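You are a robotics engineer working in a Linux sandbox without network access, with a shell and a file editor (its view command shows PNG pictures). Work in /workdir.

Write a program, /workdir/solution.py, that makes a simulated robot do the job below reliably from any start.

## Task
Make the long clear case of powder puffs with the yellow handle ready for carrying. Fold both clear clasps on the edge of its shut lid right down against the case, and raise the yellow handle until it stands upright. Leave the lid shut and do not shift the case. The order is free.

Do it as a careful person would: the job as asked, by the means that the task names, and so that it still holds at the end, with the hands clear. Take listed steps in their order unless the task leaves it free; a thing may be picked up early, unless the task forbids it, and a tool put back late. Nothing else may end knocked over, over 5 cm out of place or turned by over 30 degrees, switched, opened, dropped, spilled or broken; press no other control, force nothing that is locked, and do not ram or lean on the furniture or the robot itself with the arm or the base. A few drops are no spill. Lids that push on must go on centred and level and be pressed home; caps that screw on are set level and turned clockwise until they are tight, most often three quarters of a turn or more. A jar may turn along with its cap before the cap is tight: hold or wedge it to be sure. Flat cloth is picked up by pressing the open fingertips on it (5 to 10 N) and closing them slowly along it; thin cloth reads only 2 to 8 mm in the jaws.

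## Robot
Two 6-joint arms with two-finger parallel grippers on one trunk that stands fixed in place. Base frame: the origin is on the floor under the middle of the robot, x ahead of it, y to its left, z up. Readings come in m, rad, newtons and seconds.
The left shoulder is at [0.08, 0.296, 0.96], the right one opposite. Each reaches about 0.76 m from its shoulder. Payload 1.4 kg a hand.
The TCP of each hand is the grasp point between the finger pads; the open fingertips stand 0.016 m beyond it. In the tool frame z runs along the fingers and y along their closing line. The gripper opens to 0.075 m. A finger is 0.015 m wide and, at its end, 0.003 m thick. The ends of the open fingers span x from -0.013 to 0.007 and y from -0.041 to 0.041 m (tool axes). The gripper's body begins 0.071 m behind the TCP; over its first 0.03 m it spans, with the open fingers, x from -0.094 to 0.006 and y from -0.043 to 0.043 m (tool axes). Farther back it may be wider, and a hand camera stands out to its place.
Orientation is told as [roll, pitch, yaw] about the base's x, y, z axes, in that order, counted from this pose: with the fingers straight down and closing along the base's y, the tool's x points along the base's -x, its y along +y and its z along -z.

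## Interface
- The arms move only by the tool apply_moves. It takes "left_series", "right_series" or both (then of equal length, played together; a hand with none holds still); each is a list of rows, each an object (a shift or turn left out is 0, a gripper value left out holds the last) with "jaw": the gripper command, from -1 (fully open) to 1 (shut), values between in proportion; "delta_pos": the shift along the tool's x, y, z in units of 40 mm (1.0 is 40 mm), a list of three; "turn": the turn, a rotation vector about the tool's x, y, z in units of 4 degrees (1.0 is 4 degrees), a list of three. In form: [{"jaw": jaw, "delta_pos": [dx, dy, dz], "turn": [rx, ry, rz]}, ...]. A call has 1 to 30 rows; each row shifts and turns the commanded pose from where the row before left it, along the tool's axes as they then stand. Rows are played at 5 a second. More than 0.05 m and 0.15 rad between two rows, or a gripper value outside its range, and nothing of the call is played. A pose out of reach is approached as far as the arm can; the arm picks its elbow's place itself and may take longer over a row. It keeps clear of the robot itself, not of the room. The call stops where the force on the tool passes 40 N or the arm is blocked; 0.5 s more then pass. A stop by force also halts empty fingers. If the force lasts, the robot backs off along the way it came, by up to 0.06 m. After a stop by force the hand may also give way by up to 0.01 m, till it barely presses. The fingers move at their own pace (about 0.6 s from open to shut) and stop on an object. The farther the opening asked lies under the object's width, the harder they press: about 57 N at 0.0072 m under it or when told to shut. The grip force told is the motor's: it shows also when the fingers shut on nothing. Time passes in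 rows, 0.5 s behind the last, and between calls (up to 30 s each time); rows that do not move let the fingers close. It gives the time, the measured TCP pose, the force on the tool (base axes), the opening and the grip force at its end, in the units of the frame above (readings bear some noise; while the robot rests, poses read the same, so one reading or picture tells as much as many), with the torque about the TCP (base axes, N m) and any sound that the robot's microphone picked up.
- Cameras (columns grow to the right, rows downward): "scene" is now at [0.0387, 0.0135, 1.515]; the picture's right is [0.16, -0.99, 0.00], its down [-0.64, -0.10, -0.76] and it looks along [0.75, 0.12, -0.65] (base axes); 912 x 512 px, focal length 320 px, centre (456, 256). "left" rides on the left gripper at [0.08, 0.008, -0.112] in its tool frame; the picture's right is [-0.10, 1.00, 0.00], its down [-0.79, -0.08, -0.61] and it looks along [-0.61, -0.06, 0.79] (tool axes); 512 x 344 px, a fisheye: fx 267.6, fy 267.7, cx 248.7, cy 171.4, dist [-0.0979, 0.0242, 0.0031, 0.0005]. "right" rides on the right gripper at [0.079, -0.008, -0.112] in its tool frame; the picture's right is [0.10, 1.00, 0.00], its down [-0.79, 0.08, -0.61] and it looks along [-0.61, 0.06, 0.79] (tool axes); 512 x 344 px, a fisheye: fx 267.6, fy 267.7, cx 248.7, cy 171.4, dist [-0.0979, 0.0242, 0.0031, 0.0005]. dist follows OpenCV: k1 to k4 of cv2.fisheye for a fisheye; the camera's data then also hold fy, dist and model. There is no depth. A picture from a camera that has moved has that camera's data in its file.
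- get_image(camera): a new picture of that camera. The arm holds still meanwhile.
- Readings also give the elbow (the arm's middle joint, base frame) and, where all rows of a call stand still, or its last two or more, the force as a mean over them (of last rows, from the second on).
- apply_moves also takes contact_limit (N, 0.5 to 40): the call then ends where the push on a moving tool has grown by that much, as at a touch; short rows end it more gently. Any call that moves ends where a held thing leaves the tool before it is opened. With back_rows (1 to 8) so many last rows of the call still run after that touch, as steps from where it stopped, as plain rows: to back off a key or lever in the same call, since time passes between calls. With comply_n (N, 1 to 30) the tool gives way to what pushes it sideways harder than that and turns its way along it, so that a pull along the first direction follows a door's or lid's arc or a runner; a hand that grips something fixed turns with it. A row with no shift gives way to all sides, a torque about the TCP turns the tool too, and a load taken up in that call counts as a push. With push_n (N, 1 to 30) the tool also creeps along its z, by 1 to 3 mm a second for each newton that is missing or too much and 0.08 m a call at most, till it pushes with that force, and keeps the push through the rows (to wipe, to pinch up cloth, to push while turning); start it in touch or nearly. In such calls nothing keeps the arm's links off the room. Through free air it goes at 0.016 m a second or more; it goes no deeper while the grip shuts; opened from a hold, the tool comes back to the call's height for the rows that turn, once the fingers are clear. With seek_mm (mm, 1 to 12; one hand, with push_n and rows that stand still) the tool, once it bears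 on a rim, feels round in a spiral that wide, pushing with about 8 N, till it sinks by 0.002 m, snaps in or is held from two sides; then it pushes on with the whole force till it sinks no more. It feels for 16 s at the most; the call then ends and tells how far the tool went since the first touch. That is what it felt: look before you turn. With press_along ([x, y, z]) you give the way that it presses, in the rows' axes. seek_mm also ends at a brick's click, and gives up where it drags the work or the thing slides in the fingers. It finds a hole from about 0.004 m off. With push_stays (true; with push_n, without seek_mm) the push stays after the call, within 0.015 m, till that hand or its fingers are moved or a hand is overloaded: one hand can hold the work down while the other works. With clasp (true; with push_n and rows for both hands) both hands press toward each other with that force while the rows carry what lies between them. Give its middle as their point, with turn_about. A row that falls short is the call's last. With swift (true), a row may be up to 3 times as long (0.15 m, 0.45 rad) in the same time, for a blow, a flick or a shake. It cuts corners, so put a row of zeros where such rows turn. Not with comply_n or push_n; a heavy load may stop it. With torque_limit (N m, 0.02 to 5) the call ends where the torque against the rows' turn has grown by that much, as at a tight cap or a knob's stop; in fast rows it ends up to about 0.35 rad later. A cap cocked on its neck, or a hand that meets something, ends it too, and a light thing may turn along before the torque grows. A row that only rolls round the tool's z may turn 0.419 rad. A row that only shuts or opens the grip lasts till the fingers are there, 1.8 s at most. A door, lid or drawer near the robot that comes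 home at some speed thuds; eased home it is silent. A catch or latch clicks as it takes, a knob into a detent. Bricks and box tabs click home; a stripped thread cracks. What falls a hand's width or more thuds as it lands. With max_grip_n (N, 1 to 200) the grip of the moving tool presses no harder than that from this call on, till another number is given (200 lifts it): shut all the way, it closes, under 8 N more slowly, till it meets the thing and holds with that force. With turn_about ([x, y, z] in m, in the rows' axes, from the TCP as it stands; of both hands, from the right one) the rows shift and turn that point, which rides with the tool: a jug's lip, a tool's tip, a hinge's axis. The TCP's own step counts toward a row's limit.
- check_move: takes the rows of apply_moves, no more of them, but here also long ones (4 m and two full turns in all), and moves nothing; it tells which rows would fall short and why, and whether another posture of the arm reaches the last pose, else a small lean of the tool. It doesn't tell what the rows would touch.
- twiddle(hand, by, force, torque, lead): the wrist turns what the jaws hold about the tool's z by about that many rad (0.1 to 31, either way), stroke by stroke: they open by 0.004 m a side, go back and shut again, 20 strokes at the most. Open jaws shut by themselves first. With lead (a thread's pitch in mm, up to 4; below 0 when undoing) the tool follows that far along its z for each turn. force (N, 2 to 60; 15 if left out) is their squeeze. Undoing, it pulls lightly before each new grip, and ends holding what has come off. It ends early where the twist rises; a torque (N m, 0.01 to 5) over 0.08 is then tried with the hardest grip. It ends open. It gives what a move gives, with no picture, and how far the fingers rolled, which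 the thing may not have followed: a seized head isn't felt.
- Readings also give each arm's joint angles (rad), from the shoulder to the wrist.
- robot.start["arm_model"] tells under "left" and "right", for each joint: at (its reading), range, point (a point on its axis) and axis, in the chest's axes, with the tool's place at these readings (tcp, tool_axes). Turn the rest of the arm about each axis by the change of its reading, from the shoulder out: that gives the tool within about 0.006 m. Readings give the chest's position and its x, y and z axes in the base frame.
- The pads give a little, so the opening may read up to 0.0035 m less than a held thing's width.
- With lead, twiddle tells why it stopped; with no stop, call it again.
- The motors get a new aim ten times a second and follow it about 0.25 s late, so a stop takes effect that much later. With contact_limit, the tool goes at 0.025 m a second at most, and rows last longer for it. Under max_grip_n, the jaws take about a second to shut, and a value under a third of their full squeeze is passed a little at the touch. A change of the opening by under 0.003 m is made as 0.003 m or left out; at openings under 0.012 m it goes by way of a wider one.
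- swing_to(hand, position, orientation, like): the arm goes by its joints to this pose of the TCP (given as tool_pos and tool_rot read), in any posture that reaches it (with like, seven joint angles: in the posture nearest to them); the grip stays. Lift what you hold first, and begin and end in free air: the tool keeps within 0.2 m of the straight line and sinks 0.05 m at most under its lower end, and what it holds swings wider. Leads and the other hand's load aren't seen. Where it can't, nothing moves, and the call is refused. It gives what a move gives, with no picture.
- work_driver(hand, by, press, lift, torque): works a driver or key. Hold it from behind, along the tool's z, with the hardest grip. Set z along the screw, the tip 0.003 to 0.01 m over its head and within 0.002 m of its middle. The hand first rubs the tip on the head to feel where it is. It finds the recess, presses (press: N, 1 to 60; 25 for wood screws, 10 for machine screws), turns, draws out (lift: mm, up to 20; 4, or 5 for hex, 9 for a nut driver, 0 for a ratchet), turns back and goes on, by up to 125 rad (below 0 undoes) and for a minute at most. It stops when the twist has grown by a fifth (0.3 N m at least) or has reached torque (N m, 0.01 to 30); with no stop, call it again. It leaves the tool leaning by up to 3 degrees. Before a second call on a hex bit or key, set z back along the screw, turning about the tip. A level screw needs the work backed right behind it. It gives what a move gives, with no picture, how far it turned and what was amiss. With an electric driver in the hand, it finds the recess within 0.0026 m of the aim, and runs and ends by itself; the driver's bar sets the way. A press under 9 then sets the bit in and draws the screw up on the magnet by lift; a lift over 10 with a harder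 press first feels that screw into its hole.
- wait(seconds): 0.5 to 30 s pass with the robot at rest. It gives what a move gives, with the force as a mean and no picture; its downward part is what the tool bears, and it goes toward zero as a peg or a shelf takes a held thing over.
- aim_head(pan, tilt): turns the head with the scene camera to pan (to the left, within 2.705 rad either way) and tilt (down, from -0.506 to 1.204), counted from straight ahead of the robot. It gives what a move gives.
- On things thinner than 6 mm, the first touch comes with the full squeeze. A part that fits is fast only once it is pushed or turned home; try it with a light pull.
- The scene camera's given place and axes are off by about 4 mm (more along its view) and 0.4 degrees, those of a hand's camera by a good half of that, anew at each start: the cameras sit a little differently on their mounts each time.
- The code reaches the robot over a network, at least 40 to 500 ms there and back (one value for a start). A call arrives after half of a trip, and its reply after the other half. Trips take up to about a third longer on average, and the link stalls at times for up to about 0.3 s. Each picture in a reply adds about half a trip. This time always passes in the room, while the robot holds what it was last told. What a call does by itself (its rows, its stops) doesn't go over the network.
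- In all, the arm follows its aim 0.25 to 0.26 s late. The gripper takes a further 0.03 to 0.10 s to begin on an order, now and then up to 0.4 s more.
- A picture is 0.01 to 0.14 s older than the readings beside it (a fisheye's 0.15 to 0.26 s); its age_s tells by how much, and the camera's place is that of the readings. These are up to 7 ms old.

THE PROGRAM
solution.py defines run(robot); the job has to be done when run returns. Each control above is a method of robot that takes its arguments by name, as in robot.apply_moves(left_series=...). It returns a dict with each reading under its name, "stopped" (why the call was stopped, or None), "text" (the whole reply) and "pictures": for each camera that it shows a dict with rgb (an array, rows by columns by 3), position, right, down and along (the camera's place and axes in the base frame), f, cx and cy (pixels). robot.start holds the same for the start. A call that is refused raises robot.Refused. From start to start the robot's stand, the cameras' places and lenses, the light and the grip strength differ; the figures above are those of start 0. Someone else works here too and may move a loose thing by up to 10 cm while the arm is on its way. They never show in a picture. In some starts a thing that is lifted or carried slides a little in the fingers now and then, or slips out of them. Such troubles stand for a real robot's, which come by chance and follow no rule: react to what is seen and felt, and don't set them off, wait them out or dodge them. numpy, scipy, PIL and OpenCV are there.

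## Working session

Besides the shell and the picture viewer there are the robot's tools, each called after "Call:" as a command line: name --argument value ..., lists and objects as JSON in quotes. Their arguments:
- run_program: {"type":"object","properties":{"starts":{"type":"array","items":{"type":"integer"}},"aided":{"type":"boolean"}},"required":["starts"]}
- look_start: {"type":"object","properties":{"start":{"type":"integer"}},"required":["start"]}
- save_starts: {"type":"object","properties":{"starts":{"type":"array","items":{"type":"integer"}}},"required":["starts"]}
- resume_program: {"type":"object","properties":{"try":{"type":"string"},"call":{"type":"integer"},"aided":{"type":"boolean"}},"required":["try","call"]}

Start 0 reads:
t: 0.0
left_tool_pos: [0.3115, 0.2407, 0.9747]
left_tool_rot: [-0.009, 0.002, 0.0]
left_contact_force: [-0.7, 0.2, -0.7]
left_ft_torque: [-0.02, 0.01, 0.02]
left_finger_gap: 0.075
left_grasp_force: 0.2
left_joint angles: [0.194, 0.112, 0.0, 1.73, 1.302, 1.56, 0.194]
left_elbow: [0.1081, 0.2911, 1.2219]
right_tool_pos: [0.3172, -0.1002, 0.9753]
right_tool_rot: [0.009, 0.002, 0.002]
right_contact_force: [-0.5, -0.8, 0.2]
right_ft_torque: [0.0, 0.01, 0.01]
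right_finger_gap: 0.075
right_grasp_force: 0.0
right_joint angles: [0.583, 0.344, 0.0, 1.44, 1.356, 1.562, 0.581]
right_elbow: [0.1511, -0.24, 1.209]
chest position: [0.0, 0.0001, 0.9599]
chest axes: [[1.0, 0.0, 0.0], [0.0, 1.0, 0.0], [0.0, 0.0, 1.0]]
head pan, tilt: [0.157, 0.703]
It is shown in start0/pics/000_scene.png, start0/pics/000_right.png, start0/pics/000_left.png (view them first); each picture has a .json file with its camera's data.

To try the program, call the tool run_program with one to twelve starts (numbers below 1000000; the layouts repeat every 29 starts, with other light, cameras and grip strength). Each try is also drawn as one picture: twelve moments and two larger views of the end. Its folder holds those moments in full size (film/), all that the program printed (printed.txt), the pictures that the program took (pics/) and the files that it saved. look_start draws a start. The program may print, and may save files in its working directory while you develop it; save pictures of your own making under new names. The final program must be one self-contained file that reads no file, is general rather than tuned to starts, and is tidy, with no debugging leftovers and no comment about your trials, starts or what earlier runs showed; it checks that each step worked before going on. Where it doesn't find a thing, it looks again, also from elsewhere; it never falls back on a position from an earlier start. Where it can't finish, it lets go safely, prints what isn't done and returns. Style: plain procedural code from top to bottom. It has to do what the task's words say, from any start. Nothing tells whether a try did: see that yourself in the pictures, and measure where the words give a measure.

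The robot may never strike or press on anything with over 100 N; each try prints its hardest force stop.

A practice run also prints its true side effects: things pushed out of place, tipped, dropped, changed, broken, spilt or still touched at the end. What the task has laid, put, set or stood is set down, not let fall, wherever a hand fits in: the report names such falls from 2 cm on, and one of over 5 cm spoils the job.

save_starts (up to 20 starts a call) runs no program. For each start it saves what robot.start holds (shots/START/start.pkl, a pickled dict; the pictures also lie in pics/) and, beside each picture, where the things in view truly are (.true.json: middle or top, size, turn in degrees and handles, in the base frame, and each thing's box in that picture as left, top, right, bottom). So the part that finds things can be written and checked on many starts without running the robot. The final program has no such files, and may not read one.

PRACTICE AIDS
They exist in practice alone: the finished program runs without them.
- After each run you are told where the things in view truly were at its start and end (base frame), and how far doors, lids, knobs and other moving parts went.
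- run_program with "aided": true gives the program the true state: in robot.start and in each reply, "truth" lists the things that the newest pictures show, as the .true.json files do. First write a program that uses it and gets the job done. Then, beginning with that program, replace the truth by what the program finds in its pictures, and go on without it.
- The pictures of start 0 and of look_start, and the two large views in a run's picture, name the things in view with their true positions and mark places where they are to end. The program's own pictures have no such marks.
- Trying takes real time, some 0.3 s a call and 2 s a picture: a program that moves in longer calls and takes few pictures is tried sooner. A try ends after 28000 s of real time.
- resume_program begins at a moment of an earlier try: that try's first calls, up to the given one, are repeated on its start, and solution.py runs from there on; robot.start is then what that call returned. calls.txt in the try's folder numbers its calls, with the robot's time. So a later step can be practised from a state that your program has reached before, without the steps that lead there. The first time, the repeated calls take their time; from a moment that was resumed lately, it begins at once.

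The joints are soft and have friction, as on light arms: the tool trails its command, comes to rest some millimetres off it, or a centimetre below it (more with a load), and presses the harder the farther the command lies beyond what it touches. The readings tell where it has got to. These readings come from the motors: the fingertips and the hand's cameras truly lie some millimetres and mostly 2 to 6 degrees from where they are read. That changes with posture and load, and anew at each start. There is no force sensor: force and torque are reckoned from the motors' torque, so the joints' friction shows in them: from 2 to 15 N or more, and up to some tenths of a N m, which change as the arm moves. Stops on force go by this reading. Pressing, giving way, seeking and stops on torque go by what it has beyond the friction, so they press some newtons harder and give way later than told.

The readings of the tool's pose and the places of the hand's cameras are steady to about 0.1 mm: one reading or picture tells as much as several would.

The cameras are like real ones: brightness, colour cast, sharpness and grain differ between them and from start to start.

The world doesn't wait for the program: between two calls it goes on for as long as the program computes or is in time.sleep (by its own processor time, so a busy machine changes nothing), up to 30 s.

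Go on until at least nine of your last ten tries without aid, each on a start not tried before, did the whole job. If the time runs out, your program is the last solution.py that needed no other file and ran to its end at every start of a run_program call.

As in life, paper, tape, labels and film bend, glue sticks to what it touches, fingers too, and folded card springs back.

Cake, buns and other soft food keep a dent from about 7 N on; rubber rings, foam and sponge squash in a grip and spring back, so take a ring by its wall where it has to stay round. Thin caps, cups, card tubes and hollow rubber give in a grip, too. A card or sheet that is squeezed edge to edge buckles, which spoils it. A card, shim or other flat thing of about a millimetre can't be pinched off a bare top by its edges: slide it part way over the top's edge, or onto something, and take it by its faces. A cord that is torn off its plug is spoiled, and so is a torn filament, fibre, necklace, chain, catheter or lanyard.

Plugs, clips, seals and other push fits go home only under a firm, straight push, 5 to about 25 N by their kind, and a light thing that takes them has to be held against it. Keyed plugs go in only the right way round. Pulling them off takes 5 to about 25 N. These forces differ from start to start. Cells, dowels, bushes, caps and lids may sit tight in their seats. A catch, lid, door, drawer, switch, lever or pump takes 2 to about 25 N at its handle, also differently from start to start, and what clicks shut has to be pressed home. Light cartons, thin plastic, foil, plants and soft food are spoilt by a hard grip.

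```bash
cd /workdir; ls -laR . | head -50; cat start0/pics/*.json
```

```text
.:
total 16
drwxr-xr-x  4 agent agent 4096 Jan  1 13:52 .
drwxr-xr-x 22 root  root  4096 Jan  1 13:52 ..
drwxr-xr-x  2 agent agent 4096 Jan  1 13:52 pics
drwxr-xr-x  3 agent agent 4096 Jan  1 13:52 start0

./pics:
total 8
drwxr-xr-x 2 agent agent 4096 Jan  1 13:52 .
drwxr-xr-x 4 agent agent 4096 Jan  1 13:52 ..

./start0:
total 12
drwxr-xr-x 3 agent agent 4096 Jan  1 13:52 .
drwxr-xr-x 4 agent agent 4096 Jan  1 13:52 ..
drwxr-xr-x 2 agent agent 4096 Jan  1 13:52 pics

./start0/pics:
total 1128
drwxr-xr-x 2 agent agent   4096 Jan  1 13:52 .
drwxr-xr-x 3 agent agent   4096 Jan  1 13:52 ..
-rw-r--r-- 1 agent agent    276 Jan  1  1970 000_left.json
-rw-r--r-- 1 agent agent 238027 Jan  1  1970 000_left.png
-rw-r--r-- 1 agent agent    272 Jan  1  1970 000_right.json
-rw-r--r-- 1 agent agent 222234 Jan  1  1970 000_right.png
-rw-r--r-- 1 agent agent    196 Jan  1  1970 000_scene.json
-rw-r--r-- 1 agent agent 663810 Jan  1  1970 000_scene.png
{"position": [0.2319, 0.2489, 1.0879], "right": [0.0977, 0.9951, -0.0101], "down": [0.7876, -0.0711, 0.6121], "along": [0.6084, -0.0678, -0.7908], "f": 267.6, "cx": 248.7, "cy": 171.4, "fy": 267.7, "dist": [-0.0979, 0.0242, 0.0031, 0.0005], "model": "fisheye", "age_s": 0.184}{"position": [0.2392, -0.1091, 1.0879], "right": [-0.0988, 0.995, 0.0071], "down": [0.7877, 0.0739, 0.6116], "along": [0.6081, 0.066, -0.7911], "f": 267.6, "cx": 248.7, "cy": 171.4, "fy": 267.7, "dist": [-0.0979, 0.0242, 0.0031, 0.0005], "model": "fisheye", "age_s": 0.17}{"position": [0.0387, 0.0135, 1.515], "right": [0.1571, -0.9876, 0.0], "down": [-0.6393, -0.1017, -0.7622], "along": [0.7528, 0.1197, -0.6473], "f": 319.8, "cx": 456.0, "cy": 256.0, "age_s": 0.03}
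```

View /workdir/start0/pics/000_scene.png

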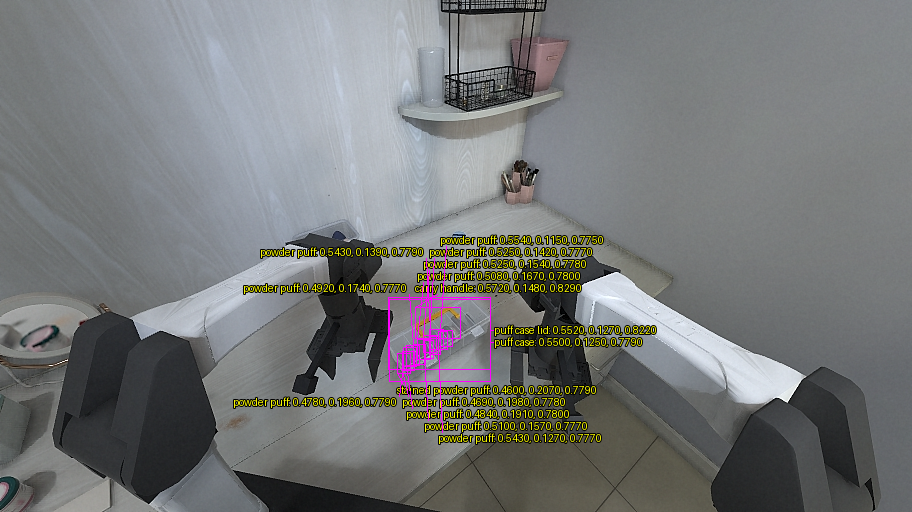

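View /workdir/start0/pics/000_right.png

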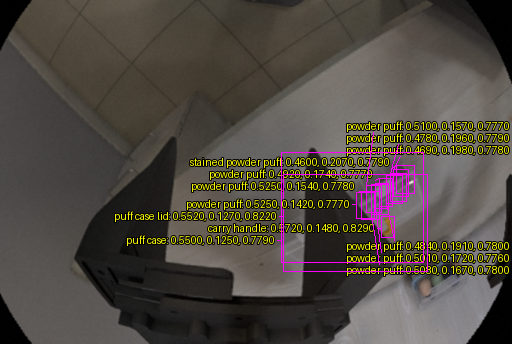

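View /workdir/start0/pics/000_left.png

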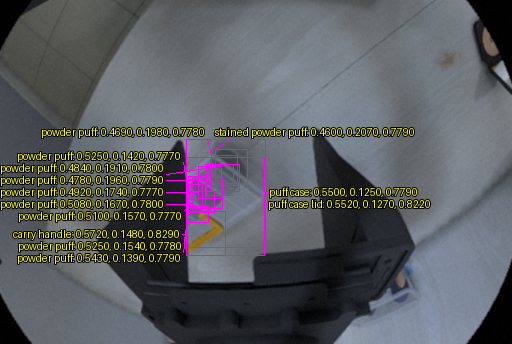

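Call:
save_starts --starts '[0,1,2,3,4,5,6,7,8,9,10,11,12,13,14]'

```text
shots/0: start.pkl, pics/000_scene.true.json, pics/000_right.true.json, pics/000_left.true.json
shots/1: start.pkl, pics/000_scene.true.json, pics/000_right.true.json, pics/000_left.true.json
shots/2: start.pkl, pics/000_scene.true.json, pics/000_right.true.json, pics/000_left.true.json
shots/3: start.pkl, pics/000_scene.true.json, pics/000_right.true.json, pics/000_left.true.json
shots/4: start.pkl, pics/000_scene.true.json, pics/000_right.true.json, pics/000_left.true.json
shots/5: start.pkl, pics/000_scene.true.json, pics/000_right.true.json, pics/000_left.true.json
shots/6: start.pkl, pics/000_scene.true.json, pics/000_right.true.json, pics/000_left.true.json
shots/7: start.pkl, pics/000_scene.true.json, pics/000_right.true.json, pics/000_left.true.json
shots/8: start.pkl, pics/000_scene.true.json, pics/000_right.true.json, pics/000_left.true.json
shots/9: start.pkl, pics/000_scene.true.json, pics/000_right.true.json, pics/000_left.true.json
shots/10: start.pkl, pics/000_scene.true.json, pics/000_right.true.json, pics/000_left.true.json
shots/11: start.pkl, pics/000_scene.true.json, pics/000_right.true.json, pics/000_left.true.json
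shots/12: start.pkl, pics/000_scene.true.json, pics/000_right.true.json, pics/000_left.true.json
shots/13: start.pkl, pics/000_scene.true.json, pics/000_right.true.json, pics/000_left.true.json
shots/14: start.pkl, pics/000_scene.true.json, pics/000_right.true.json, pics/000_left.true.json
```

```bash
cd /workdir; ls -R shots/0; cat shots/0/pics/000_scene.true.json; python3 -c "
import pickle
d=pickle.load(open('shots/0/start.pkl','rb'))
for k,v in d.items():
    if k=='pictures':
        for c,p in v.items(): print(c,{a:(b if a!='rgb' else b.shape) for a,b in p.items()})
    else: print(k,v)
"; nproc; free -g; python3 -V; pip list 2>/dev/null
```

```text
shots/0:
pics
start.pkl

shots/0/pics:
000_left.json
000_left.png
000_left.true.json
000_right.json
000_right.png
000_right.true.json
000_scene.json
000_scene.png
000_scene.true.json
{"time_s": 0.0, "things": [{"name": "carry handle", "centre": [0.572, 0.148, 0.829], "handles": [[0.577, 0.153, 0.829]], "moves": "turns", "axis": [0.71, -0.71, 0.0], "pivot": [0.552, 0.127, 0.829], "now": -0.0, "shut_open": [0.0, 90.0], "box": [415, 307, 460, 338]}, {"name": "stained powder puff", "centre": [0.46, 0.207, 0.779], "corners": [[0.481, 0.221, 0.781], [0.475, 0.228, 0.781], [0.439, 0.192, 0.777], [0.446, 0.186, 0.777]], "top_z": 0.805, "box": [397, 353, 410, 373]}, {"name": "powder puff", "centre": [0.469, 0.198, 0.778], "corners": [[0.488, 0.216, 0.783], [0.483, 0.219, 0.777], [0.449, 0.182, 0.781], [0.452, 0.179, 0.774]], "top_z": 0.804, "box": [402, 351, 414, 370]}, {"name": "powder puff", "centre": [0.478, 0.196, 0.779], "corners": [[0.498, 0.213, 0.784], [0.493, 0.217, 0.778], [0.458, 0.18, 0.78], [0.463, 0.176, 0.779]], "top_z": 0.805, "box": [403, 347, 416, 366]}, {"name": "powder puff", "centre": [0.484, 0.191, 0.78],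 "corners": [[0.505, 0.209, 0.781], [0.502, 0.211, 0.781], [0.464, 0.174, 0.773], [0.466, 0.17, 0.778]], "top_z": 0.807, "box": [406, 345, 419, 365]}, {"name": "powder puff", "centre": [0.492, 0.174, 0.777], "corners": [[0.512, 0.188, 0.782], [0.506, 0.194, 0.769], [0.472, 0.161, 0.773], [0.478, 0.155, 0.785]], "top_z": 0.802, "box": [413, 344, 425, 364]}, {"name": "powder puff", "centre": [0.501, 0.172, 0.776], "corners": [[0.519, 0.187, 0.778], [0.514, 0.19, 0.768], [0.484, 0.156, 0.774], [0.486, 0.154, 0.774]], "top_z": 0.799}, {"name": "powder puff", "centre": [0.508, 0.167, 0.78], "corners": [[0.529, 0.184, 0.785], [0.523, 0.188, 0.778], [0.487, 0.15, 0.782], [0.49, 0.147, 0.774]], "top_z": 0.807, "box": [417, 339, 430, 359]}, {"name": "powder puff", "centre": [0.51, 0.157, 0.777], "corners": [[0.53, 0.171, 0.778], [0.526, 0.176, 0.772], [0.491, 0.142, 0.776], [0.495, 0.138, 0.782]], "top_z": 0.802, "box": [424, 340, 433, 358]}, {"name": "powder puff", "centre": [0.525, 0.154, 0.778], "corners": [[0.545, 0.17, 0.772], [0.54, 0.174, 0.779], [0.506, 0.139, 0.777], [0.511, 0.135, 0.777]], "top_z": 0.803, "box": [423, 335, 436, 352]}, {"name": "puff case lid", "centre": [0.552, 0.127, 0.822], "handles": [[0.516, 0.092, 0.817]], "moves": "turns", "axis": [-0.71, 0.71, 0.0], "pivot": [0.589, 0.165, 0.809], "now": -0.0, "shut_open": [0.0, 184.0], "box": [388, 297, 490, 369]}, {"name": "powder puff", "centre": [0.525, 0.142, 0.777], "corners": [[0.545, 0.157, 0.771], [0.539, 0.161, 0.784], [0.506, 0.127, 0.784], [0.509, 0.124, 0.784]], "top_z": 0.802, "box": [429, 336, 440, 354]}, {"name": "powder puff", "centre": [0.543, 0.139, 0.779], "corners": [[0.56, 0.159, 0.778], [0.522, 0.124, 0.781], [0.527, 0.119, 0.781], [0.564, 0.153, 0.777]], "top_z": 0.806, "box": [430, 329, 443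, 349]}, {"name": "powder puff", "centre": [0.543, 0.127, 0.777], "corners": [[0.563, 0.142, 0.782], [0.559, 0.146, 0.777], [0.524, 0.113, 0.779], [0.529, 0.109, 0.778]], "top_z": 0.802, "box": [438, 331, 447, 349]}, {"name": "puff case", "centre": [0.55, 0.125, 0.779], "size": [0.267, 0.105, 0.059], "yaw": -45.0, "tilt": 0, "foot_top_z": [0.75, 0.809], "box": [389, 299, 490, 381]}, {"name": "powder puff", "centre": [0.554, 0.115, 0.775], "corners": [[0.567, 0.132, 0.769], [0.537, 0.101, 0.775], [0.542, 0.097, 0.78], [0.571, 0.128, 0.774]], "top_z": 0.797, "box": [440, 330, 452, 346]}]}stopped None
text t: 0.0
left_tool_pos: [0.3115, 0.2407, 0.9747]
left_tool_rot: [-0.009, 0.002, 0.0]
left_contact_force: [-0.7, 0.2, -0.7]
left_ft_torque: [-0.02, 0.01, 0.02]
left_finger_gap: 0.075
left_grasp_force: 0.2
left_joint angles: [0.194, 0.112, 0.0, 1.73, 1.302, 1.56, 0.194]
left_elbow: [0.1081, 0.2911, 1.2219]
right_tool_pos: [0.3172, -0.1002, 0.9753]
right_tool_rot: [0.009, 0.002, 0.002]
right_contact_force: [-0.5, -0.8, 0.2]
right_ft_torque: [0.0, 0.01, 0.01]
right_finger_gap: 0.075
right_grasp_force: 0.0
right_joint angles: [0.583, 0.344, 0.0, 1.44, 1.356, 1.562, 0.581]
right_elbow: [0.1511, -0.24, 1.209]
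chest position: [0.0, 0.0001, 0.9599]
chest axes: [[1.0, 0.0, 0.0], [0.0, 1.0, 0.0], [0.0, 0.0, 1.0]]
head pan, tilt: [0.157, 0.703]
t 0.0
left_tool_pos [0.3115, 0.2407, 0.9747]
left_tool_rot [-0.009, 0.002, 0.0]
left_contact_force [-0.7, 0.2, -0.7]
left_ft_torque [-0.02, 0.01, 0.02]
left_finger_gap 0.075
left_grasp_force 0.2
left_joint angles [0.194, 0.112, 0.0, 1.73, 1.302, 1.56, 0.194]
left_elbow [0.1081, 0.2911, 1.2219]
right_tool_pos [0.3172, -0.1002, 0.9753]
right_tool_rot [0.009, 0.002, 0.002]
right_contact_force [-0.5, -0.8, 0.2]
right_ft_torque [0.0, 0.01, 0.01]
right_finger_gap 0.075
right_grasp_force 0.0
right_joint angles [0.583, 0.344, 0.0, 1.44, 1.356, 1.562, 0.581]
right_elbow [0.1511, -0.24, 1.209]
chest position [0.0, 0.0001, 0.9599]
chest axes [[1.0, 0.0, 0.0], [0.0, 1.0, 0.0], [0.0, 0.0, 1.0]]
head pan, tilt [0.157, 0.703]
scene {'position': array([0.0387, 0.0135, 1.515 ]), 'right': array([ 0.1571, -0.9876,  0.    ]), 'down': array([-0.6393, -0.1017, -0.7622]), 'along': array([ 0.7528,  0.1197, -0.6473]), 'f': 319.8, 'cx': 456.0, 'cy': 256.0, 'age_s': 0.03, 'rgb': (512, 912, 3)}
right {'position': array([ 0.2392, -0.1091,  1.0879]), 'right': array([-0.0988,  0.995 ,  0.0071]), 'down': array([0.7877, 0.0739, 0.6116]), 'along': array([ 0.6081,  0.066 , -0.7911]), 'f': 267.6, 'cx': 248.7, 'cy': 171.4, 'fy': 267.7, 'dist': array([-0.0979,  0.0242,  0.0031,  0.0005]), 'model': 'fisheye', 'age_s': 0.17, 'rgb': (344, 512, 3)}
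left {'position': array([0.2319, 0.2489, 1.0879]), 'right': array([ 0.0977,  0.9951, -0.0101]), 'down': array([ 0.7876, -0.0711,  0.6121]), 'along': array([ 0.6084, -0.0678, -0.7908]), 'f': 267.6, 'cx': 248.7, 'cy': 171.4, 'fy': 267.7, 'dist': array([-0.0979,  0.0242,  0.0031,  0.0005]), 'model': 'fisheye', 'age_s': 0.184, 'rgb': (344, 512, 3)}
arm_model {'left': {'at': [0.19321, 0.11135, 0.0, 1.7291, 1.30149, 1.56102, 0.19338], 'range': [[-2.58309, 3.01942], [-1.53589, 2.05949], [0.0, 0.0], [0.03491, 3.05433], [-1.53589, 1.53589], [0.03491, 3.10669], [-2.05949, 2.05949]], 'point': [[0.06, 0.3, -0.0409], [0.0796, 0.2961, 0.0], [0.0796, 0.2961, 0.0], [0.1084, 0.2905, 0.2624], [0.3559, 0.2421, 0.2549], [0.3946, 0.2346, 0.1809], [0.3558, 0.2418, 0.1456]], 'axis': [[0.0, 0.0, -1.0], [0.192, 0.9814, 0.0], [0.0, 0.0, 0.0], [0.192, 0.9814, 0.0], [0.192, 0.9814, 0.0], [0.9814, -0.192, -0.0004], [0.0023, 0.0095, 1.0]], 'slides': [False, False, False, False, False, False, False], 'tcp': [0.3115, 0.2406, 0.0147], 'tool_axes': [[-1.0, -0.0002, 0.0023], [-0.0002, 1.0, -0.0095], [-0.0023, -0.0095, -1.0]]}, 'right': {'at': [0.58242, 0.34331, 0.0, 1.4399, 1.35612, 1.56277, 0.58067], 'range': [[-2.58309, 3.01942], [-1.53589, 2.05949], [0.0, 0.0], [0.03491, 3.05433], [-1.53589, 1.53589], [0.03491, 3.10669], [-2.05949, 2.05949]], 'point': [[0.06, -0.3, -0.0409], [0.0767, -0.289, 0.0], [0.0767, -0.289, 0.0], [0.1509, -0.2401, 0.2486], [0.3615, -0.1014, 0.2556], [0.3946, -0.0796, 0.1817], [0.3615, -0.1011, 0.1463]], 'axis': [[0.0, 0.0, 1.0], [-0.55, 0.8351, 0.0], [0.0, 0.0, 0.0], [-0.55, 0.8351, 0.0], [-0.55, 0.8351, 0.0], [-0.8351, -0.55, -0.0022], [-0.0026, 0.0079, -1.0]], 'slides': [False, False, False, False, False, False, False], 'tcp': [0.3172, -0.1001, 0.0154], 'tool_axes': [[-1.0, -0.0018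, 0.0026], [-0.0017, 1.0, 0.0079], [-0.0026, 0.0079, -1.0]]}}
2
               total        used        free      shared  buff/cache   available
Mem:               3           0           3           0           0           3
Swap:              0           0           0
Python 3.13.15
```

View /workdir/shots/0/pics/000_scene.png

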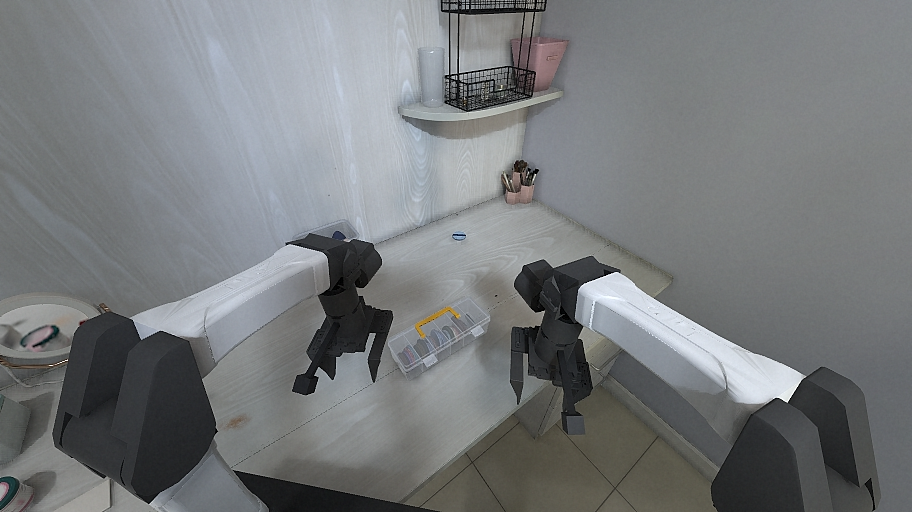

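```bash
cd /workdir; cat > summ.py <<'E'
import json,sys,glob,pickle,numpy as np,cv2
tiles=[]
ids=sorted(int(p.split('/')[1]) for p in glob.glob('shots/*'))
for s in ids:
    t=json.load(open(f'shots/{s}/pics/000_scene.true.json'))['things']
    d=pickle.load(open(f'shots/{s}/start.pkl','rb'))
    print(s,d['left_tool_pos'],d['right_tool_pos'],d['head pan, tilt'],d['pictures']['scene']['f'], d['chest position'])
    for x in t:
        if 'puff' not in x['name'] or 'case' in x['name']:
            print('   ',{k:v for k,v in x.items() if k not in('moves',)})
E
python3 summ.py
```

```text
0 [0.3115, 0.2407, 0.9747] [0.3172, -0.1002, 0.9753] [0.157, 0.703] 319.8 [0.0, 0.0001, 0.9599]
    {'name': 'carry handle', 'centre': [0.572, 0.148, 0.829], 'handles': [[0.577, 0.153, 0.829]], 'axis': [0.71, -0.71, 0.0], 'pivot': [0.552, 0.127, 0.829], 'now': -0.0, 'shut_open': [0.0, 90.0], 'box': [415, 307, 460, 338]}
    {'name': 'puff case lid', 'centre': [0.552, 0.127, 0.822], 'handles': [[0.516, 0.092, 0.817]], 'axis': [-0.71, 0.71, 0.0], 'pivot': [0.589, 0.165, 0.809], 'now': -0.0, 'shut_open': [0.0, 184.0], 'box': [388, 297, 490, 369]}
    {'name': 'puff case', 'centre': [0.55, 0.125, 0.779], 'size': [0.267, 0.105, 0.059], 'yaw': -45.0, 'tilt': 0, 'foot_top_z': [0.75, 0.809], 'box': [389, 299, 490, 381]}
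1 [0.2964, 0.152, 0.9742] [0.3004, -0.1446, 0.9753] [-0.04, 0.799] 341.2 [0.0001, -0.0002, 0.9598]
    {'name': 'left clasp', 'centre': [0.42, 0.029, 0.817], 'handles': [[0.412, 0.022, 0.818]], 'axis': [-0.71, 0.71, 0.0], 'pivot': [0.426, 0.036, 0.816], 'now': 74.8, 'shut_open': [0.0, 100.0]}
    {'name': 'right clasp', 'centre': [0.524, -0.075, 0.817], 'handles': [[0.517, -0.083, 0.818]], 'axis': [-0.71, 0.71, 0.0], 'pivot': [0.531, -0.069, 0.816], 'now': 74.8, 'shut_open': [0.0, 100.0]}
    {'name': 'carry handle', 'centre': [0.537, 0.042, 0.829], 'handles': [[0.542, 0.047, 0.829]], 'axis': [0.71, -0.71, 0.0], 'pivot': [0.516, 0.021, 0.829], 'now': -0.0, 'shut_open': [0.0, 90.0], 'box': [406, 290, 452, 329]}
    {'name': 'puff case lid', 'centre': [0.516, 0.021, 0.822], 'handles': [[0.481, -0.014, 0.817]], 'axis': [-0.71, 0.71, 0.0], 'pivot': [0.554, 0.059, 0.809], 'now': -0.0, 'shut_open': [0.0, 184.0], 'box': [382, 273, 483, 367]}
2 [0.3376, 0.2061, 0.975] [0.3157, -0.1055, 0.9761] [-0.218, 0.817] 339.1 [-0.0001, 0.0001, 0.9599]
    {'name': 'left clasp', 'centre': [0.455, 0.065, 0.817], 'handles': [[0.447, 0.057, 0.818]], 'axis': [-0.71, 0.71, 0.0], 'pivot': [0.462, 0.071, 0.816], 'now': 74.8, 'shut_open': [0.0, 100.0]}
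    {'name': 'right clasp', 'centre': [0.56, -0.04, 0.817], 'handles': [[0.552, -0.047, 0.818]], 'axis': [-0.71, 0.71, 0.0], 'pivot': [0.566, -0.033, 0.816], 'now': 74.8, 'shut_open': [0.0, 100.0]}
    {'name': 'carry handle', 'centre': [0.572, 0.077, 0.829], 'handles': [[0.577, 0.082, 0.829]], 'axis': [0.71, -0.71, 0.0], 'pivot': [0.552, 0.057, 0.829], 'now': -0.0, 'shut_open': [0.0, 90.0], 'box': [353, 277, 398, 318]}
    {'name': 'puff case lid', 'centre': [0.552, 0.057, 0.822], 'handles': [[0.516, 0.021, 0.817]], 'axis': [-0.71, 0.71, 0.0], 'pivot': [0.589, 0.094, 0.809], 'now': -0.0, 'shut_open': [0.0, 184.0], 'box': [328, 261, 429, 354]}
3 [0.2913, 0.1615, 1.0317] [0.2681, -0.0554, 0.9756] [-0.182, 1.089] 359.2 [0.0002, 0.0001, 0.9601]
    {'name': 'left clasp', 'centre': [0.455, 0.135, 0.817], 'handles': [[0.447, 0.128, 0.818]], 'axis': [-0.71, 0.71, 0.0], 'pivot': [0.462, 0.142, 0.816], 'now': 74.8, 'shut_open': [0.0, 100.0]}
    {'name': 'carry handle', 'centre': [0.572, 0.148, 0.829], 'handles': [[0.577, 0.153, 0.829]], 'axis': [0.71, -0.71, 0.0], 'pivot': [0.552, 0.127, 0.829], 'now': -0.0, 'shut_open': [0.0, 90.0], 'box': [327, 172, 369, 215]}
    {'name': 'puff case lid', 'centre': [0.552, 0.127, 0.822], 'handles': [[0.516, 0.092, 0.817]], 'axis': [-0.71, 0.71, 0.0], 'pivot': [0.589, 0.165, 0.809], 'now': -0.0, 'shut_open': [0.0, 184.0], 'box': [296, 154, 399, 246]}
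    {'name': 'puff case', 'centre': [0.55, 0.125, 0.779], 'size': [0.267, 0.105, 0.059], 'yaw': -45.0, 'tilt': 0, 'foot_top_z': [0.75, 0.809], 'box': [298, 157, 405, 263]}
4 [0.3001, 0.15, 1.0233] [0.2947, -0.1554, 1.0096] [0.482, 0.887] 312.3 [0.0002, -0.0, 0.9602]
    {'name': 'left clasp', 'centre': [0.42, 0.029, 0.817], 'handles': [[0.412, 0.022, 0.818]], 'axis': [-0.71, 0.71, 0.0], 'pivot': [0.426, 0.036, 0.816], 'now': 74.8, 'shut_open': [0.0, 100.0]}
    {'name': 'carry handle', 'centre': [0.537, 0.042, 0.829], 'handles': [[0.542, 0.047, 0.829]], 'axis': [0.71, -0.71, 0.0], 'pivot': [0.516, 0.021, 0.829], 'now': -0.0, 'shut_open': [0.0, 90.0], 'box': [523, 274, 571, 300]}
    {'name': 'puff case lid', 'centre': [0.516, 0.021, 0.822], 'handles': [[0.481, -0.014, 0.817]], 'axis': [-0.71, 0.71, 0.0], 'pivot': [0.554, 0.059, 0.809], 'now': -0.0, 'shut_open': [0.0, 184.0], 'box': [496, 267, 604, 327]}
    {'name': 'puff case', 'centre': [0.514, 0.019, 0.779], 'size': [0.267, 0.105, 0.059], 'yaw': -45.0, 'tilt': 0, 'foot_top_z': [0.75, 0.809], 'box': [492, 271, 602, 335]}
5 [0.2713, -0.0149, 0.9773] [0.2597, -0.3425, 1.0278] [-1.126, 0.916] 404.5 [0.0001, 0.0001, 0.9601]
    {'name': 'left clasp', 'centre': [0.317, -0.326, 0.817], 'handles': [[0.307, -0.326, 0.818]], 'axis': [0.0, 1.0, 0.0], 'pivot': [0.327, -0.326, 0.816], 'now': 74.8, 'shut_open': [0.0, 100.0], 'box': [344, 312, 361, 327]}
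    {'name': 'right clasp', 'centre': [0.317, -0.474, 0.817], 'handles': [[0.307, -0.474, 0.818]], 'axis': [0.0, 1.0, 0.0], 'pivot': [0.327, -0.474, 0.816], 'now': 74.8, 'shut_open': [0.0, 100.0], 'box': [384, 256, 400, 271]}
    {'name': 'carry handle', 'centre': [0.409, -0.4, 0.829], 'handles': [[0.416, -0.4, 0.829]], 'axis': [0.0, -1.0, 0.0], 'pivot': [0.38, -0.4, 0.829], 'now': -0.0, 'shut_open': [0.0, 90.0], 'box': [313, 249, 364, 300]}
    {'name': 'puff case lid', 'centre': [0.38, -0.4, 0.822], 'handles': [[0.33, -0.4, 0.817]], 'axis': [0.0, 1.0, 0.0], 'pivot': [0.433, -0.4, 0.809], 'now': -0.0, 'shut_open': [0.0, 184.0], 'box': [286, 227, 400, 345]}
6 [0.3278, 0.2174, 0.9744] [0.2617, -0.0738, 0.9755] [0.457, 0.707] 320.6 [-0.0001, -0.0001, 0.96]
    {'name': 'left clasp', 'centre': [0.455, 0.135, 0.817], 'handles': [[0.447, 0.128, 0.818]], 'axis': [-0.71, 0.71, 0.0], 'pivot': [0.462, 0.142, 0.816], 'now': 74.8, 'shut_open': [0.0, 100.0], 'box': [490, 359, 504, 371]}
    {'name': 'carry handle', 'centre': [0.572, 0.148, 0.829], 'handles': [[0.577, 0.153, 0.829]], 'axis': [0.71, -0.71, 0.0], 'pivot': [0.552, 0.127, 0.829], 'now': -0.0, 'shut_open': [0.0, 90.0], 'box': [488, 315, 536, 341]}
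    {'name': 'puff case lid', 'centre': [0.552, 0.127, 0.822], 'handles': [[0.516, 0.092, 0.817]], 'axis': [-0.71, 0.71, 0.0], 'pivot': [0.589, 0.165, 0.809], 'now': -0.0, 'shut_open': [0.0, 184.0], 'box': [460, 308, 568, 367]}
    {'name': 'puff case', 'centre': [0.55, 0.125, 0.779], 'size': [0.267, 0.105, 0.059], 'yaw': -45.0, 'tilt': 0, 'foot_top_z': [0.75, 0.809], 'box': [459, 313, 568, 379]}
7 [0.3191, 0.0985, 0.9759] [0.2996, -0.1443, 0.9752] [-0.398, 0.944] 367.5 [-0.0, -0.0002, 0.9601]
    {'name': 'left clasp', 'centre': [0.42, 0.029, 0.817], 'handles': [[0.412, 0.022, 0.818]], 'axis': [-0.71, 0.71, 0.0], 'pivot': [0.426, 0.036, 0.816], 'now': 74.8, 'shut_open': [0.0, 100.0], 'box': [346, 309, 362, 326]}
    {'name': 'carry handle', 'centre': [0.537, 0.042, 0.829], 'handles': [[0.542, 0.047, 0.829]], 'axis': [0.71, -0.71, 0.0], 'pivot': [0.516, 0.021, 0.829], 'now': -0.0, 'shut_open': [0.0, 90.0], 'box': [326, 251, 362, 298]}
    {'name': 'puff case lid', 'centre': [0.516, 0.021, 0.822], 'handles': [[0.481, -0.014, 0.817]], 'axis': [-0.71, 0.71, 0.0], 'pivot': [0.554, 0.059, 0.809], 'now': -0.0, 'shut_open': [0.0, 184.0], 'box': [292, 229, 396, 340]}
    {'name': 'puff case', 'centre': [0.514, 0.019, 0.779], 'size': [0.267, 0.105, 0.059], 'yaw': -45.0, 'tilt': 0, 'foot_top_z': [0.75, 0.809], 'box': [293, 233, 397, 350]}
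8 [0.3387, 0.2027, 0.9756] [0.3112, -0.1189, 0.9755] [-0.274, 1.066] 321.7 [-0.0, -0.0001, 0.96]
    {'name': 'carry handle', 'centre': [0.572, 0.077, 0.829], 'handles': [[0.577, 0.082, 0.829]], 'axis': [0.71, -0.71, 0.0], 'pivot': [0.552, 0.057, 0.829], 'now': -0.0, 'shut_open': [0.0, 90.0], 'box': [341, 190, 383, 229]}
    {'name': 'puff case lid', 'centre': [0.552, 0.057, 0.822], 'handles': [[0.516, 0.021, 0.817]], 'axis': [-0.71, 0.71, 0.0], 'pivot': [0.589, 0.094, 0.809], 'now': -0.0, 'shut_open': [0.0, 184.0], 'box': [319, 173, 413, 262]}
    {'name': 'puff case', 'centre': [0.55, 0.055, 0.779], 'size': [0.267, 0.105, 0.059], 'yaw': -45.0, 'tilt': 0, 'foot_top_z': [0.75, 0.809], 'box': [323, 176, 414, 272]}
9 [0.2977, 0.1518, 0.9751] [0.2939, -0.1591, 0.9749] [0.234, 0.955] 350.0 [-0.0, 0.0001, 0.9599]
    {'name': 'left clasp', 'centre': [0.42, 0.029, 0.817], 'handles': [[0.412, 0.022, 0.818]], 'axis': [-0.71, 0.71, 0.0], 'pivot': [0.426, 0.036, 0.816], 'now': 74.8, 'shut_open': [0.0, 100.0]}
    {'name': 'carry handle', 'centre': [0.537, 0.042, 0.829], 'handles': [[0.542, 0.047, 0.829]], 'axis': [0.71, -0.71, 0.0], 'pivot': [0.516, 0.021, 0.829], 'now': -0.0, 'shut_open': [0.0, 90.0], 'box': [477, 230, 528, 264]}
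    {'name': 'puff case lid', 'centre': [0.516, 0.021, 0.822], 'handles': [[0.481, -0.014, 0.817]], 'axis': [-0.71, 0.71, 0.0], 'pivot': [0.554, 0.059, 0.809], 'now': -0.0, 'shut_open': [0.0, 184.0], 'box': [456, 217, 562, 294]}
    {'name': 'puff case', 'centre': [0.514, 0.019, 0.779], 'size': [0.267, 0.105, 0.059], 'yaw': -45.0, 'tilt': 0, 'foot_top_z': [0.75, 0.809], 'box': [454, 221, 560, 307]}
10 [0.2993, 0.148, 0.9753] [0.3148, -0.1126, 0.9752] [0.166, 1.119] 327.2 [-0.0001, 0.0001, 0.96]
    {'name': 'carry handle', 'centre': [0.572, 0.077, 0.829], 'handles': [[0.577, 0.082, 0.829]], 'axis': [0.71, -0.71, 0.0], 'pivot': [0.552, 0.057, 0.829], 'now': -0.0, 'shut_open': [0.0, 90.0], 'box': [444, 163, 491, 196]}
    {'name': 'puff case lid', 'centre': [0.552, 0.057, 0.822], 'handles': [[0.516, 0.021, 0.817]], 'axis': [-0.71, 0.71, 0.0], 'pivot': [0.589, 0.094, 0.809], 'now': -0.0, 'shut_open': [0.0, 184.0], 'box': [423, 151, 522, 226]}
    {'name': 'puff case', 'centre': [0.55, 0.055, 0.779], 'size': [0.267, 0.105, 0.059], 'yaw': -45.0, 'tilt': 0, 'foot_top_z': [0.75, 0.809], 'box': [422, 155, 522, 236]}
11 [0.2993, 0.1452, 1.0031] [0.3065, -0.1266, 0.9753] [0.019, 0.749] 305.2 [0.0001, -0.0, 0.9599]
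    {'name': 'carry handle', 'centre': [0.537, 0.042, 0.829], 'handles': [[0.542, 0.047, 0.829]], 'axis': [0.71, -0.71, 0.0], 'pivot': [0.516, 0.021, 0.829], 'now': -0.0, 'shut_open': [0.0, 90.0], 'box': [426, 303, 468, 337]}
    {'name': 'puff case lid', 'centre': [0.516, 0.021, 0.822], 'handles': [[0.481, -0.014, 0.817]], 'axis': [-0.71, 0.71, 0.0], 'pivot': [0.554, 0.059, 0.809], 'now': -0.0, 'shut_open': [0.0, 184.0], 'box': [410, 289, 495, 369]}
12 [0.343, 0.1961, 0.9754] [0.3146, -0.1119, 0.9754] [-0.012, 0.918] 352.6 [-0.0, -0.0, 0.9601]
    {'name': 'left clasp', 'centre': [0.455, 0.065, 0.817], 'handles': [[0.447, 0.057, 0.818]], 'axis': [-0.71, 0.71, 0.0], 'pivot': [0.462, 0.071, 0.816], 'now': 74.8, 'shut_open': [0.0, 100.0]}
    {'name': 'carry handle', 'centre': [0.572, 0.077, 0.829], 'handles': [[0.577, 0.082, 0.829]], 'axis': [0.71, -0.71, 0.0], 'pivot': [0.552, 0.057, 0.829], 'now': -0.0, 'shut_open': [0.0, 90.0], 'box': [401, 232, 448, 269]}
    {'name': 'puff case lid', 'centre': [0.552, 0.057, 0.822], 'handles': [[0.516, 0.021, 0.817]], 'axis': [-0.71, 0.71, 0.0], 'pivot': [0.589, 0.094, 0.809], 'now': -0.0, 'shut_open': [0.0, 184.0], 'box': [373, 217, 480, 304]}
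    {'name': 'puff case', 'centre': [0.55, 0.055, 0.779], 'size': [0.267, 0.105, 0.059], 'yaw': -45.0, 'tilt': 0, 'foot_top_z': [0.75, 0.809], 'box': [376, 220, 479, 314]}
13 [0.2578, 0.0864, 1.0163] [0.3438, -0.1942, 0.9751] [-0.244, 1.101] 391.1 [-0.0, -0.0001, 0.96]
    {'name': 'left clasp', 'centre': [0.42, 0.029, 0.817], 'handles': [[0.412, 0.022, 0.818]], 'axis': [-0.71, 0.71, 0.0], 'pivot': [0.426, 0.036, 0.816], 'now': 74.8, 'shut_open': [0.0, 100.0], 'box': [377, 232, 395, 248]}
    {'name': 'carry handle', 'centre': [0.537, 0.042, 0.829], 'handles': [[0.542, 0.047, 0.829]], 'axis': [0.71, -0.71, 0.0], 'pivot': [0.516, 0.021, 0.829], 'now': -0.0, 'shut_open': [0.0, 90.0], 'box': [365, 170, 400, 195]}
    {'name': 'puff case lid', 'centre': [0.516, 0.021, 0.822], 'handles': [[0.481, -0.014, 0.817]], 'axis': [-0.71, 0.71, 0.0], 'pivot': [0.554, 0.059, 0.809], 'now': -0.0, 'shut_open': [0.0, 184.0], 'box': [345, 148, 436, 257]}
14 [0.3353, 0.206, 0.9754] [0.2624, -0.0735, 0.9757] [0.243, 1.11] 360.2 [-0.0001, -0.0002, 0.96]
    {'name': 'left clasp', 'centre': [0.455, 0.065, 0.817], 'handles': [[0.447, 0.057, 0.818]], 'axis': [-0.71, 0.71, 0.0], 'pivot': [0.462, 0.071, 0.816], 'now': 74.8, 'shut_open': [0.0, 100.0]}
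    {'name': 'carry handle', 'centre': [0.572, 0.077, 0.829], 'handles': [[0.577, 0.082, 0.829]], 'axis': [0.71, -0.71, 0.0], 'pivot': [0.552, 0.057, 0.829], 'now': -0.0, 'shut_open': [0.0, 90.0], 'box': [469, 155, 521, 189]}
    {'name': 'puff case lid', 'centre': [0.552, 0.057, 0.822], 'handles': [[0.516, 0.021, 0.817]], 'axis': [-0.71, 0.71, 0.0], 'pivot': [0.589, 0.094, 0.809], 'now': -0.0, 'shut_open': [0.0, 184.0], 'box': [438, 142, 552, 222]}
    {'name': 'puff case', 'centre': [0.55, 0.055, 0.779], 'size': [0.267, 0.105, 0.059], 'yaw': -45.0, 'tilt': 0, 'foot_top_z': [0.75, 0.809], 'box': [439, 148, 554, 231]}
```

```bash
cd /workdir; mkdir -p v; python3 -c "
import cv2,numpy as np
im=cv2.imread('shots/0/pics/000_scene.png')
cv2.imwrite('v/a.png',cv2.resize(im[280:400,370:510],None,fx=8,fy=8,interpolation=cv2.INTER_CUBIC))
ims=[cv2.resize(cv2.imread(f'shots/{s}/pics/000_scene.png'),None,fx=.6,fy=.6,interpolation=cv2.INTER_AREA) for s in range(15)]
cv2.imwrite('v/b.png',np.vstack([np.hstack(ims[i*3:i*3+3]) for i in range(5)]))
"
```

```text
(no output)
```

View /workdir/v/a.png

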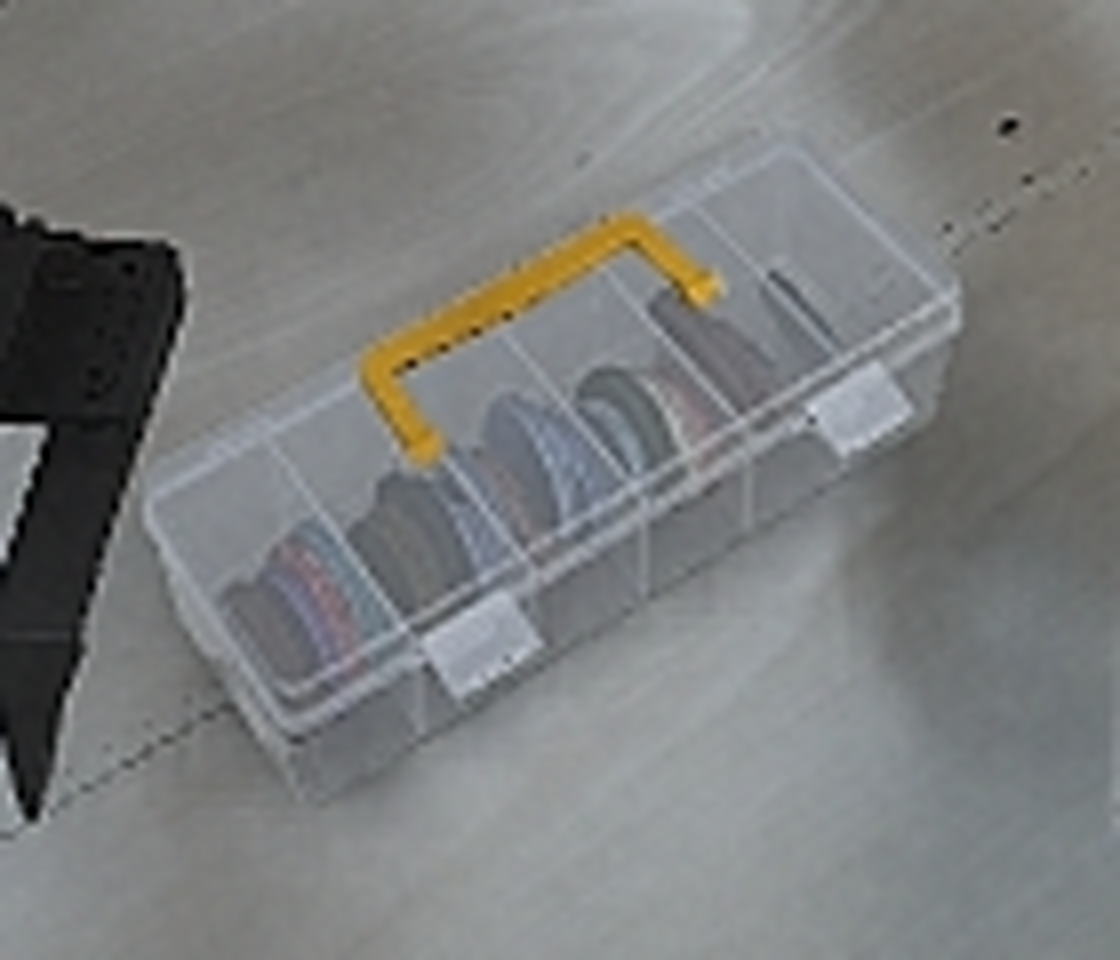

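View /workdir/v/b.png

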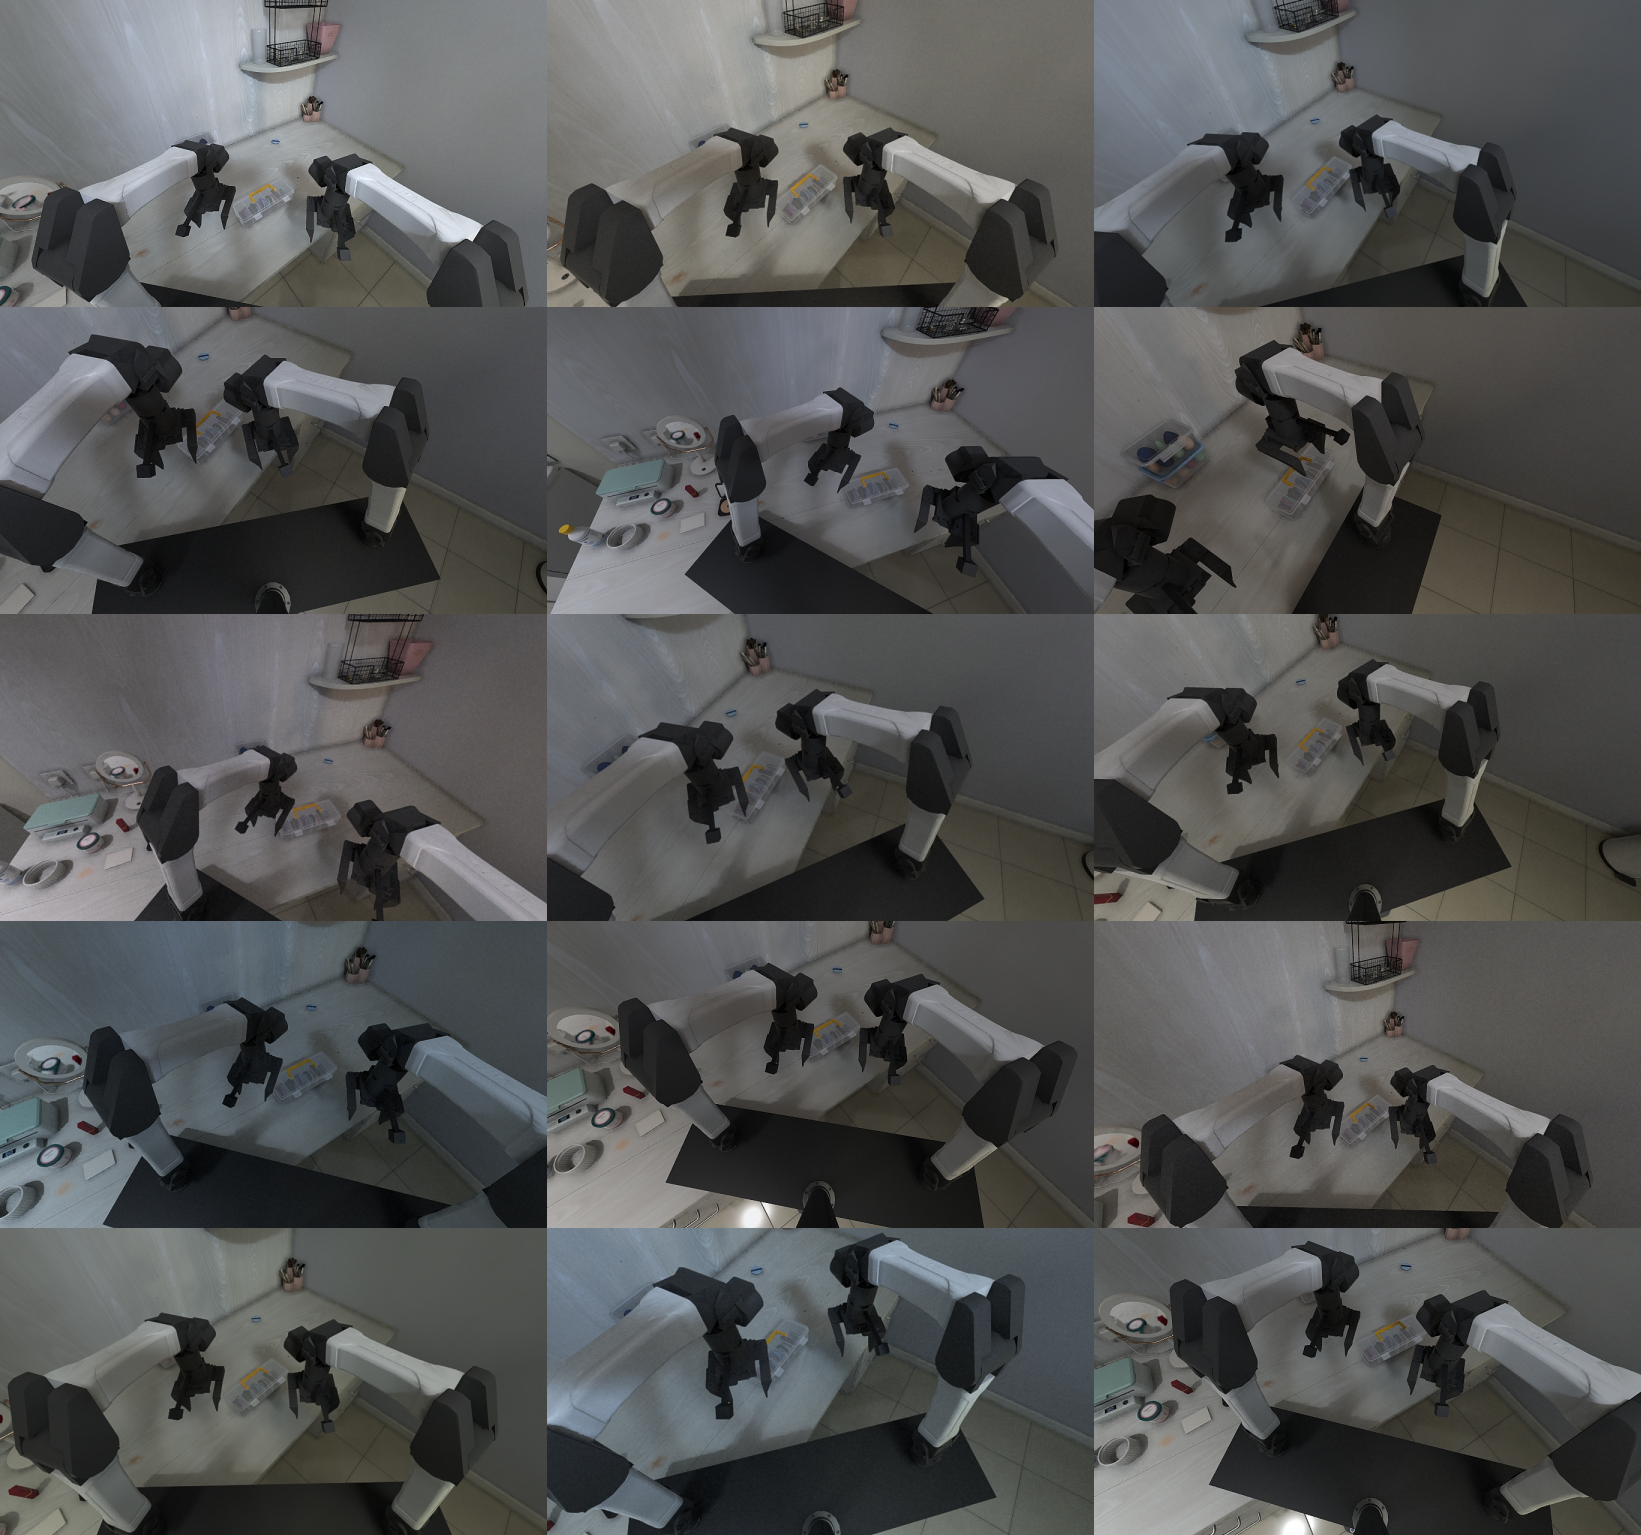

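Call:
save_starts --starts '[15,16,17,18,19,20,21,22,23,24,25,26,27,28]'

```text
shots/15: start.pkl, pics/000_scene.true.json, pics/000_right.true.json, pics/000_left.true.json
shots/16: start.pkl, pics/000_scene.true.json, pics/000_right.true.json, pics/000_left.true.json
shots/17: start.pkl, pics/000_scene.true.json, pics/000_right.true.json, pics/000_left.true.json
shots/18: start.pkl, pics/000_scene.true.json, pics/000_right.true.json, pics/000_left.true.json
shots/19: start.pkl, pics/000_scene.true.json, pics/000_right.true.json, pics/000_left.true.json
shots/20: start.pkl, pics/000_scene.true.json, pics/000_right.true.json, pics/000_left.true.json
shots/21: start.pkl, pics/000_scene.true.json, pics/000_right.true.json, pics/000_left.true.json
shots/22: start.pkl, pics/000_scene.true.json, pics/000_right.true.json, pics/000_left.true.json
shots/23: start.pkl, pics/000_scene.true.json, pics/000_right.true.json, pics/000_left.true.json
shots/24: start.pkl, pics/000_scene.true.json, pics/000_right.true.json, pics/000_left.true.json
shots/25: start.pkl, pics/000_scene.true.json, pics/000_right.true.json, pics/000_left.true.json
shots/26: start.pkl, pics/000_scene.true.json, pics/000_right.true.json, pics/000_left.true.json
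shots/27: start.pkl, pics/000_scene.true.json, pics/000_right.true.json, pics/000_left.true.json
shots/28: start.pkl, pics/000_scene.true.json, pics/000_right.true.json, pics/000_left.true.json
```

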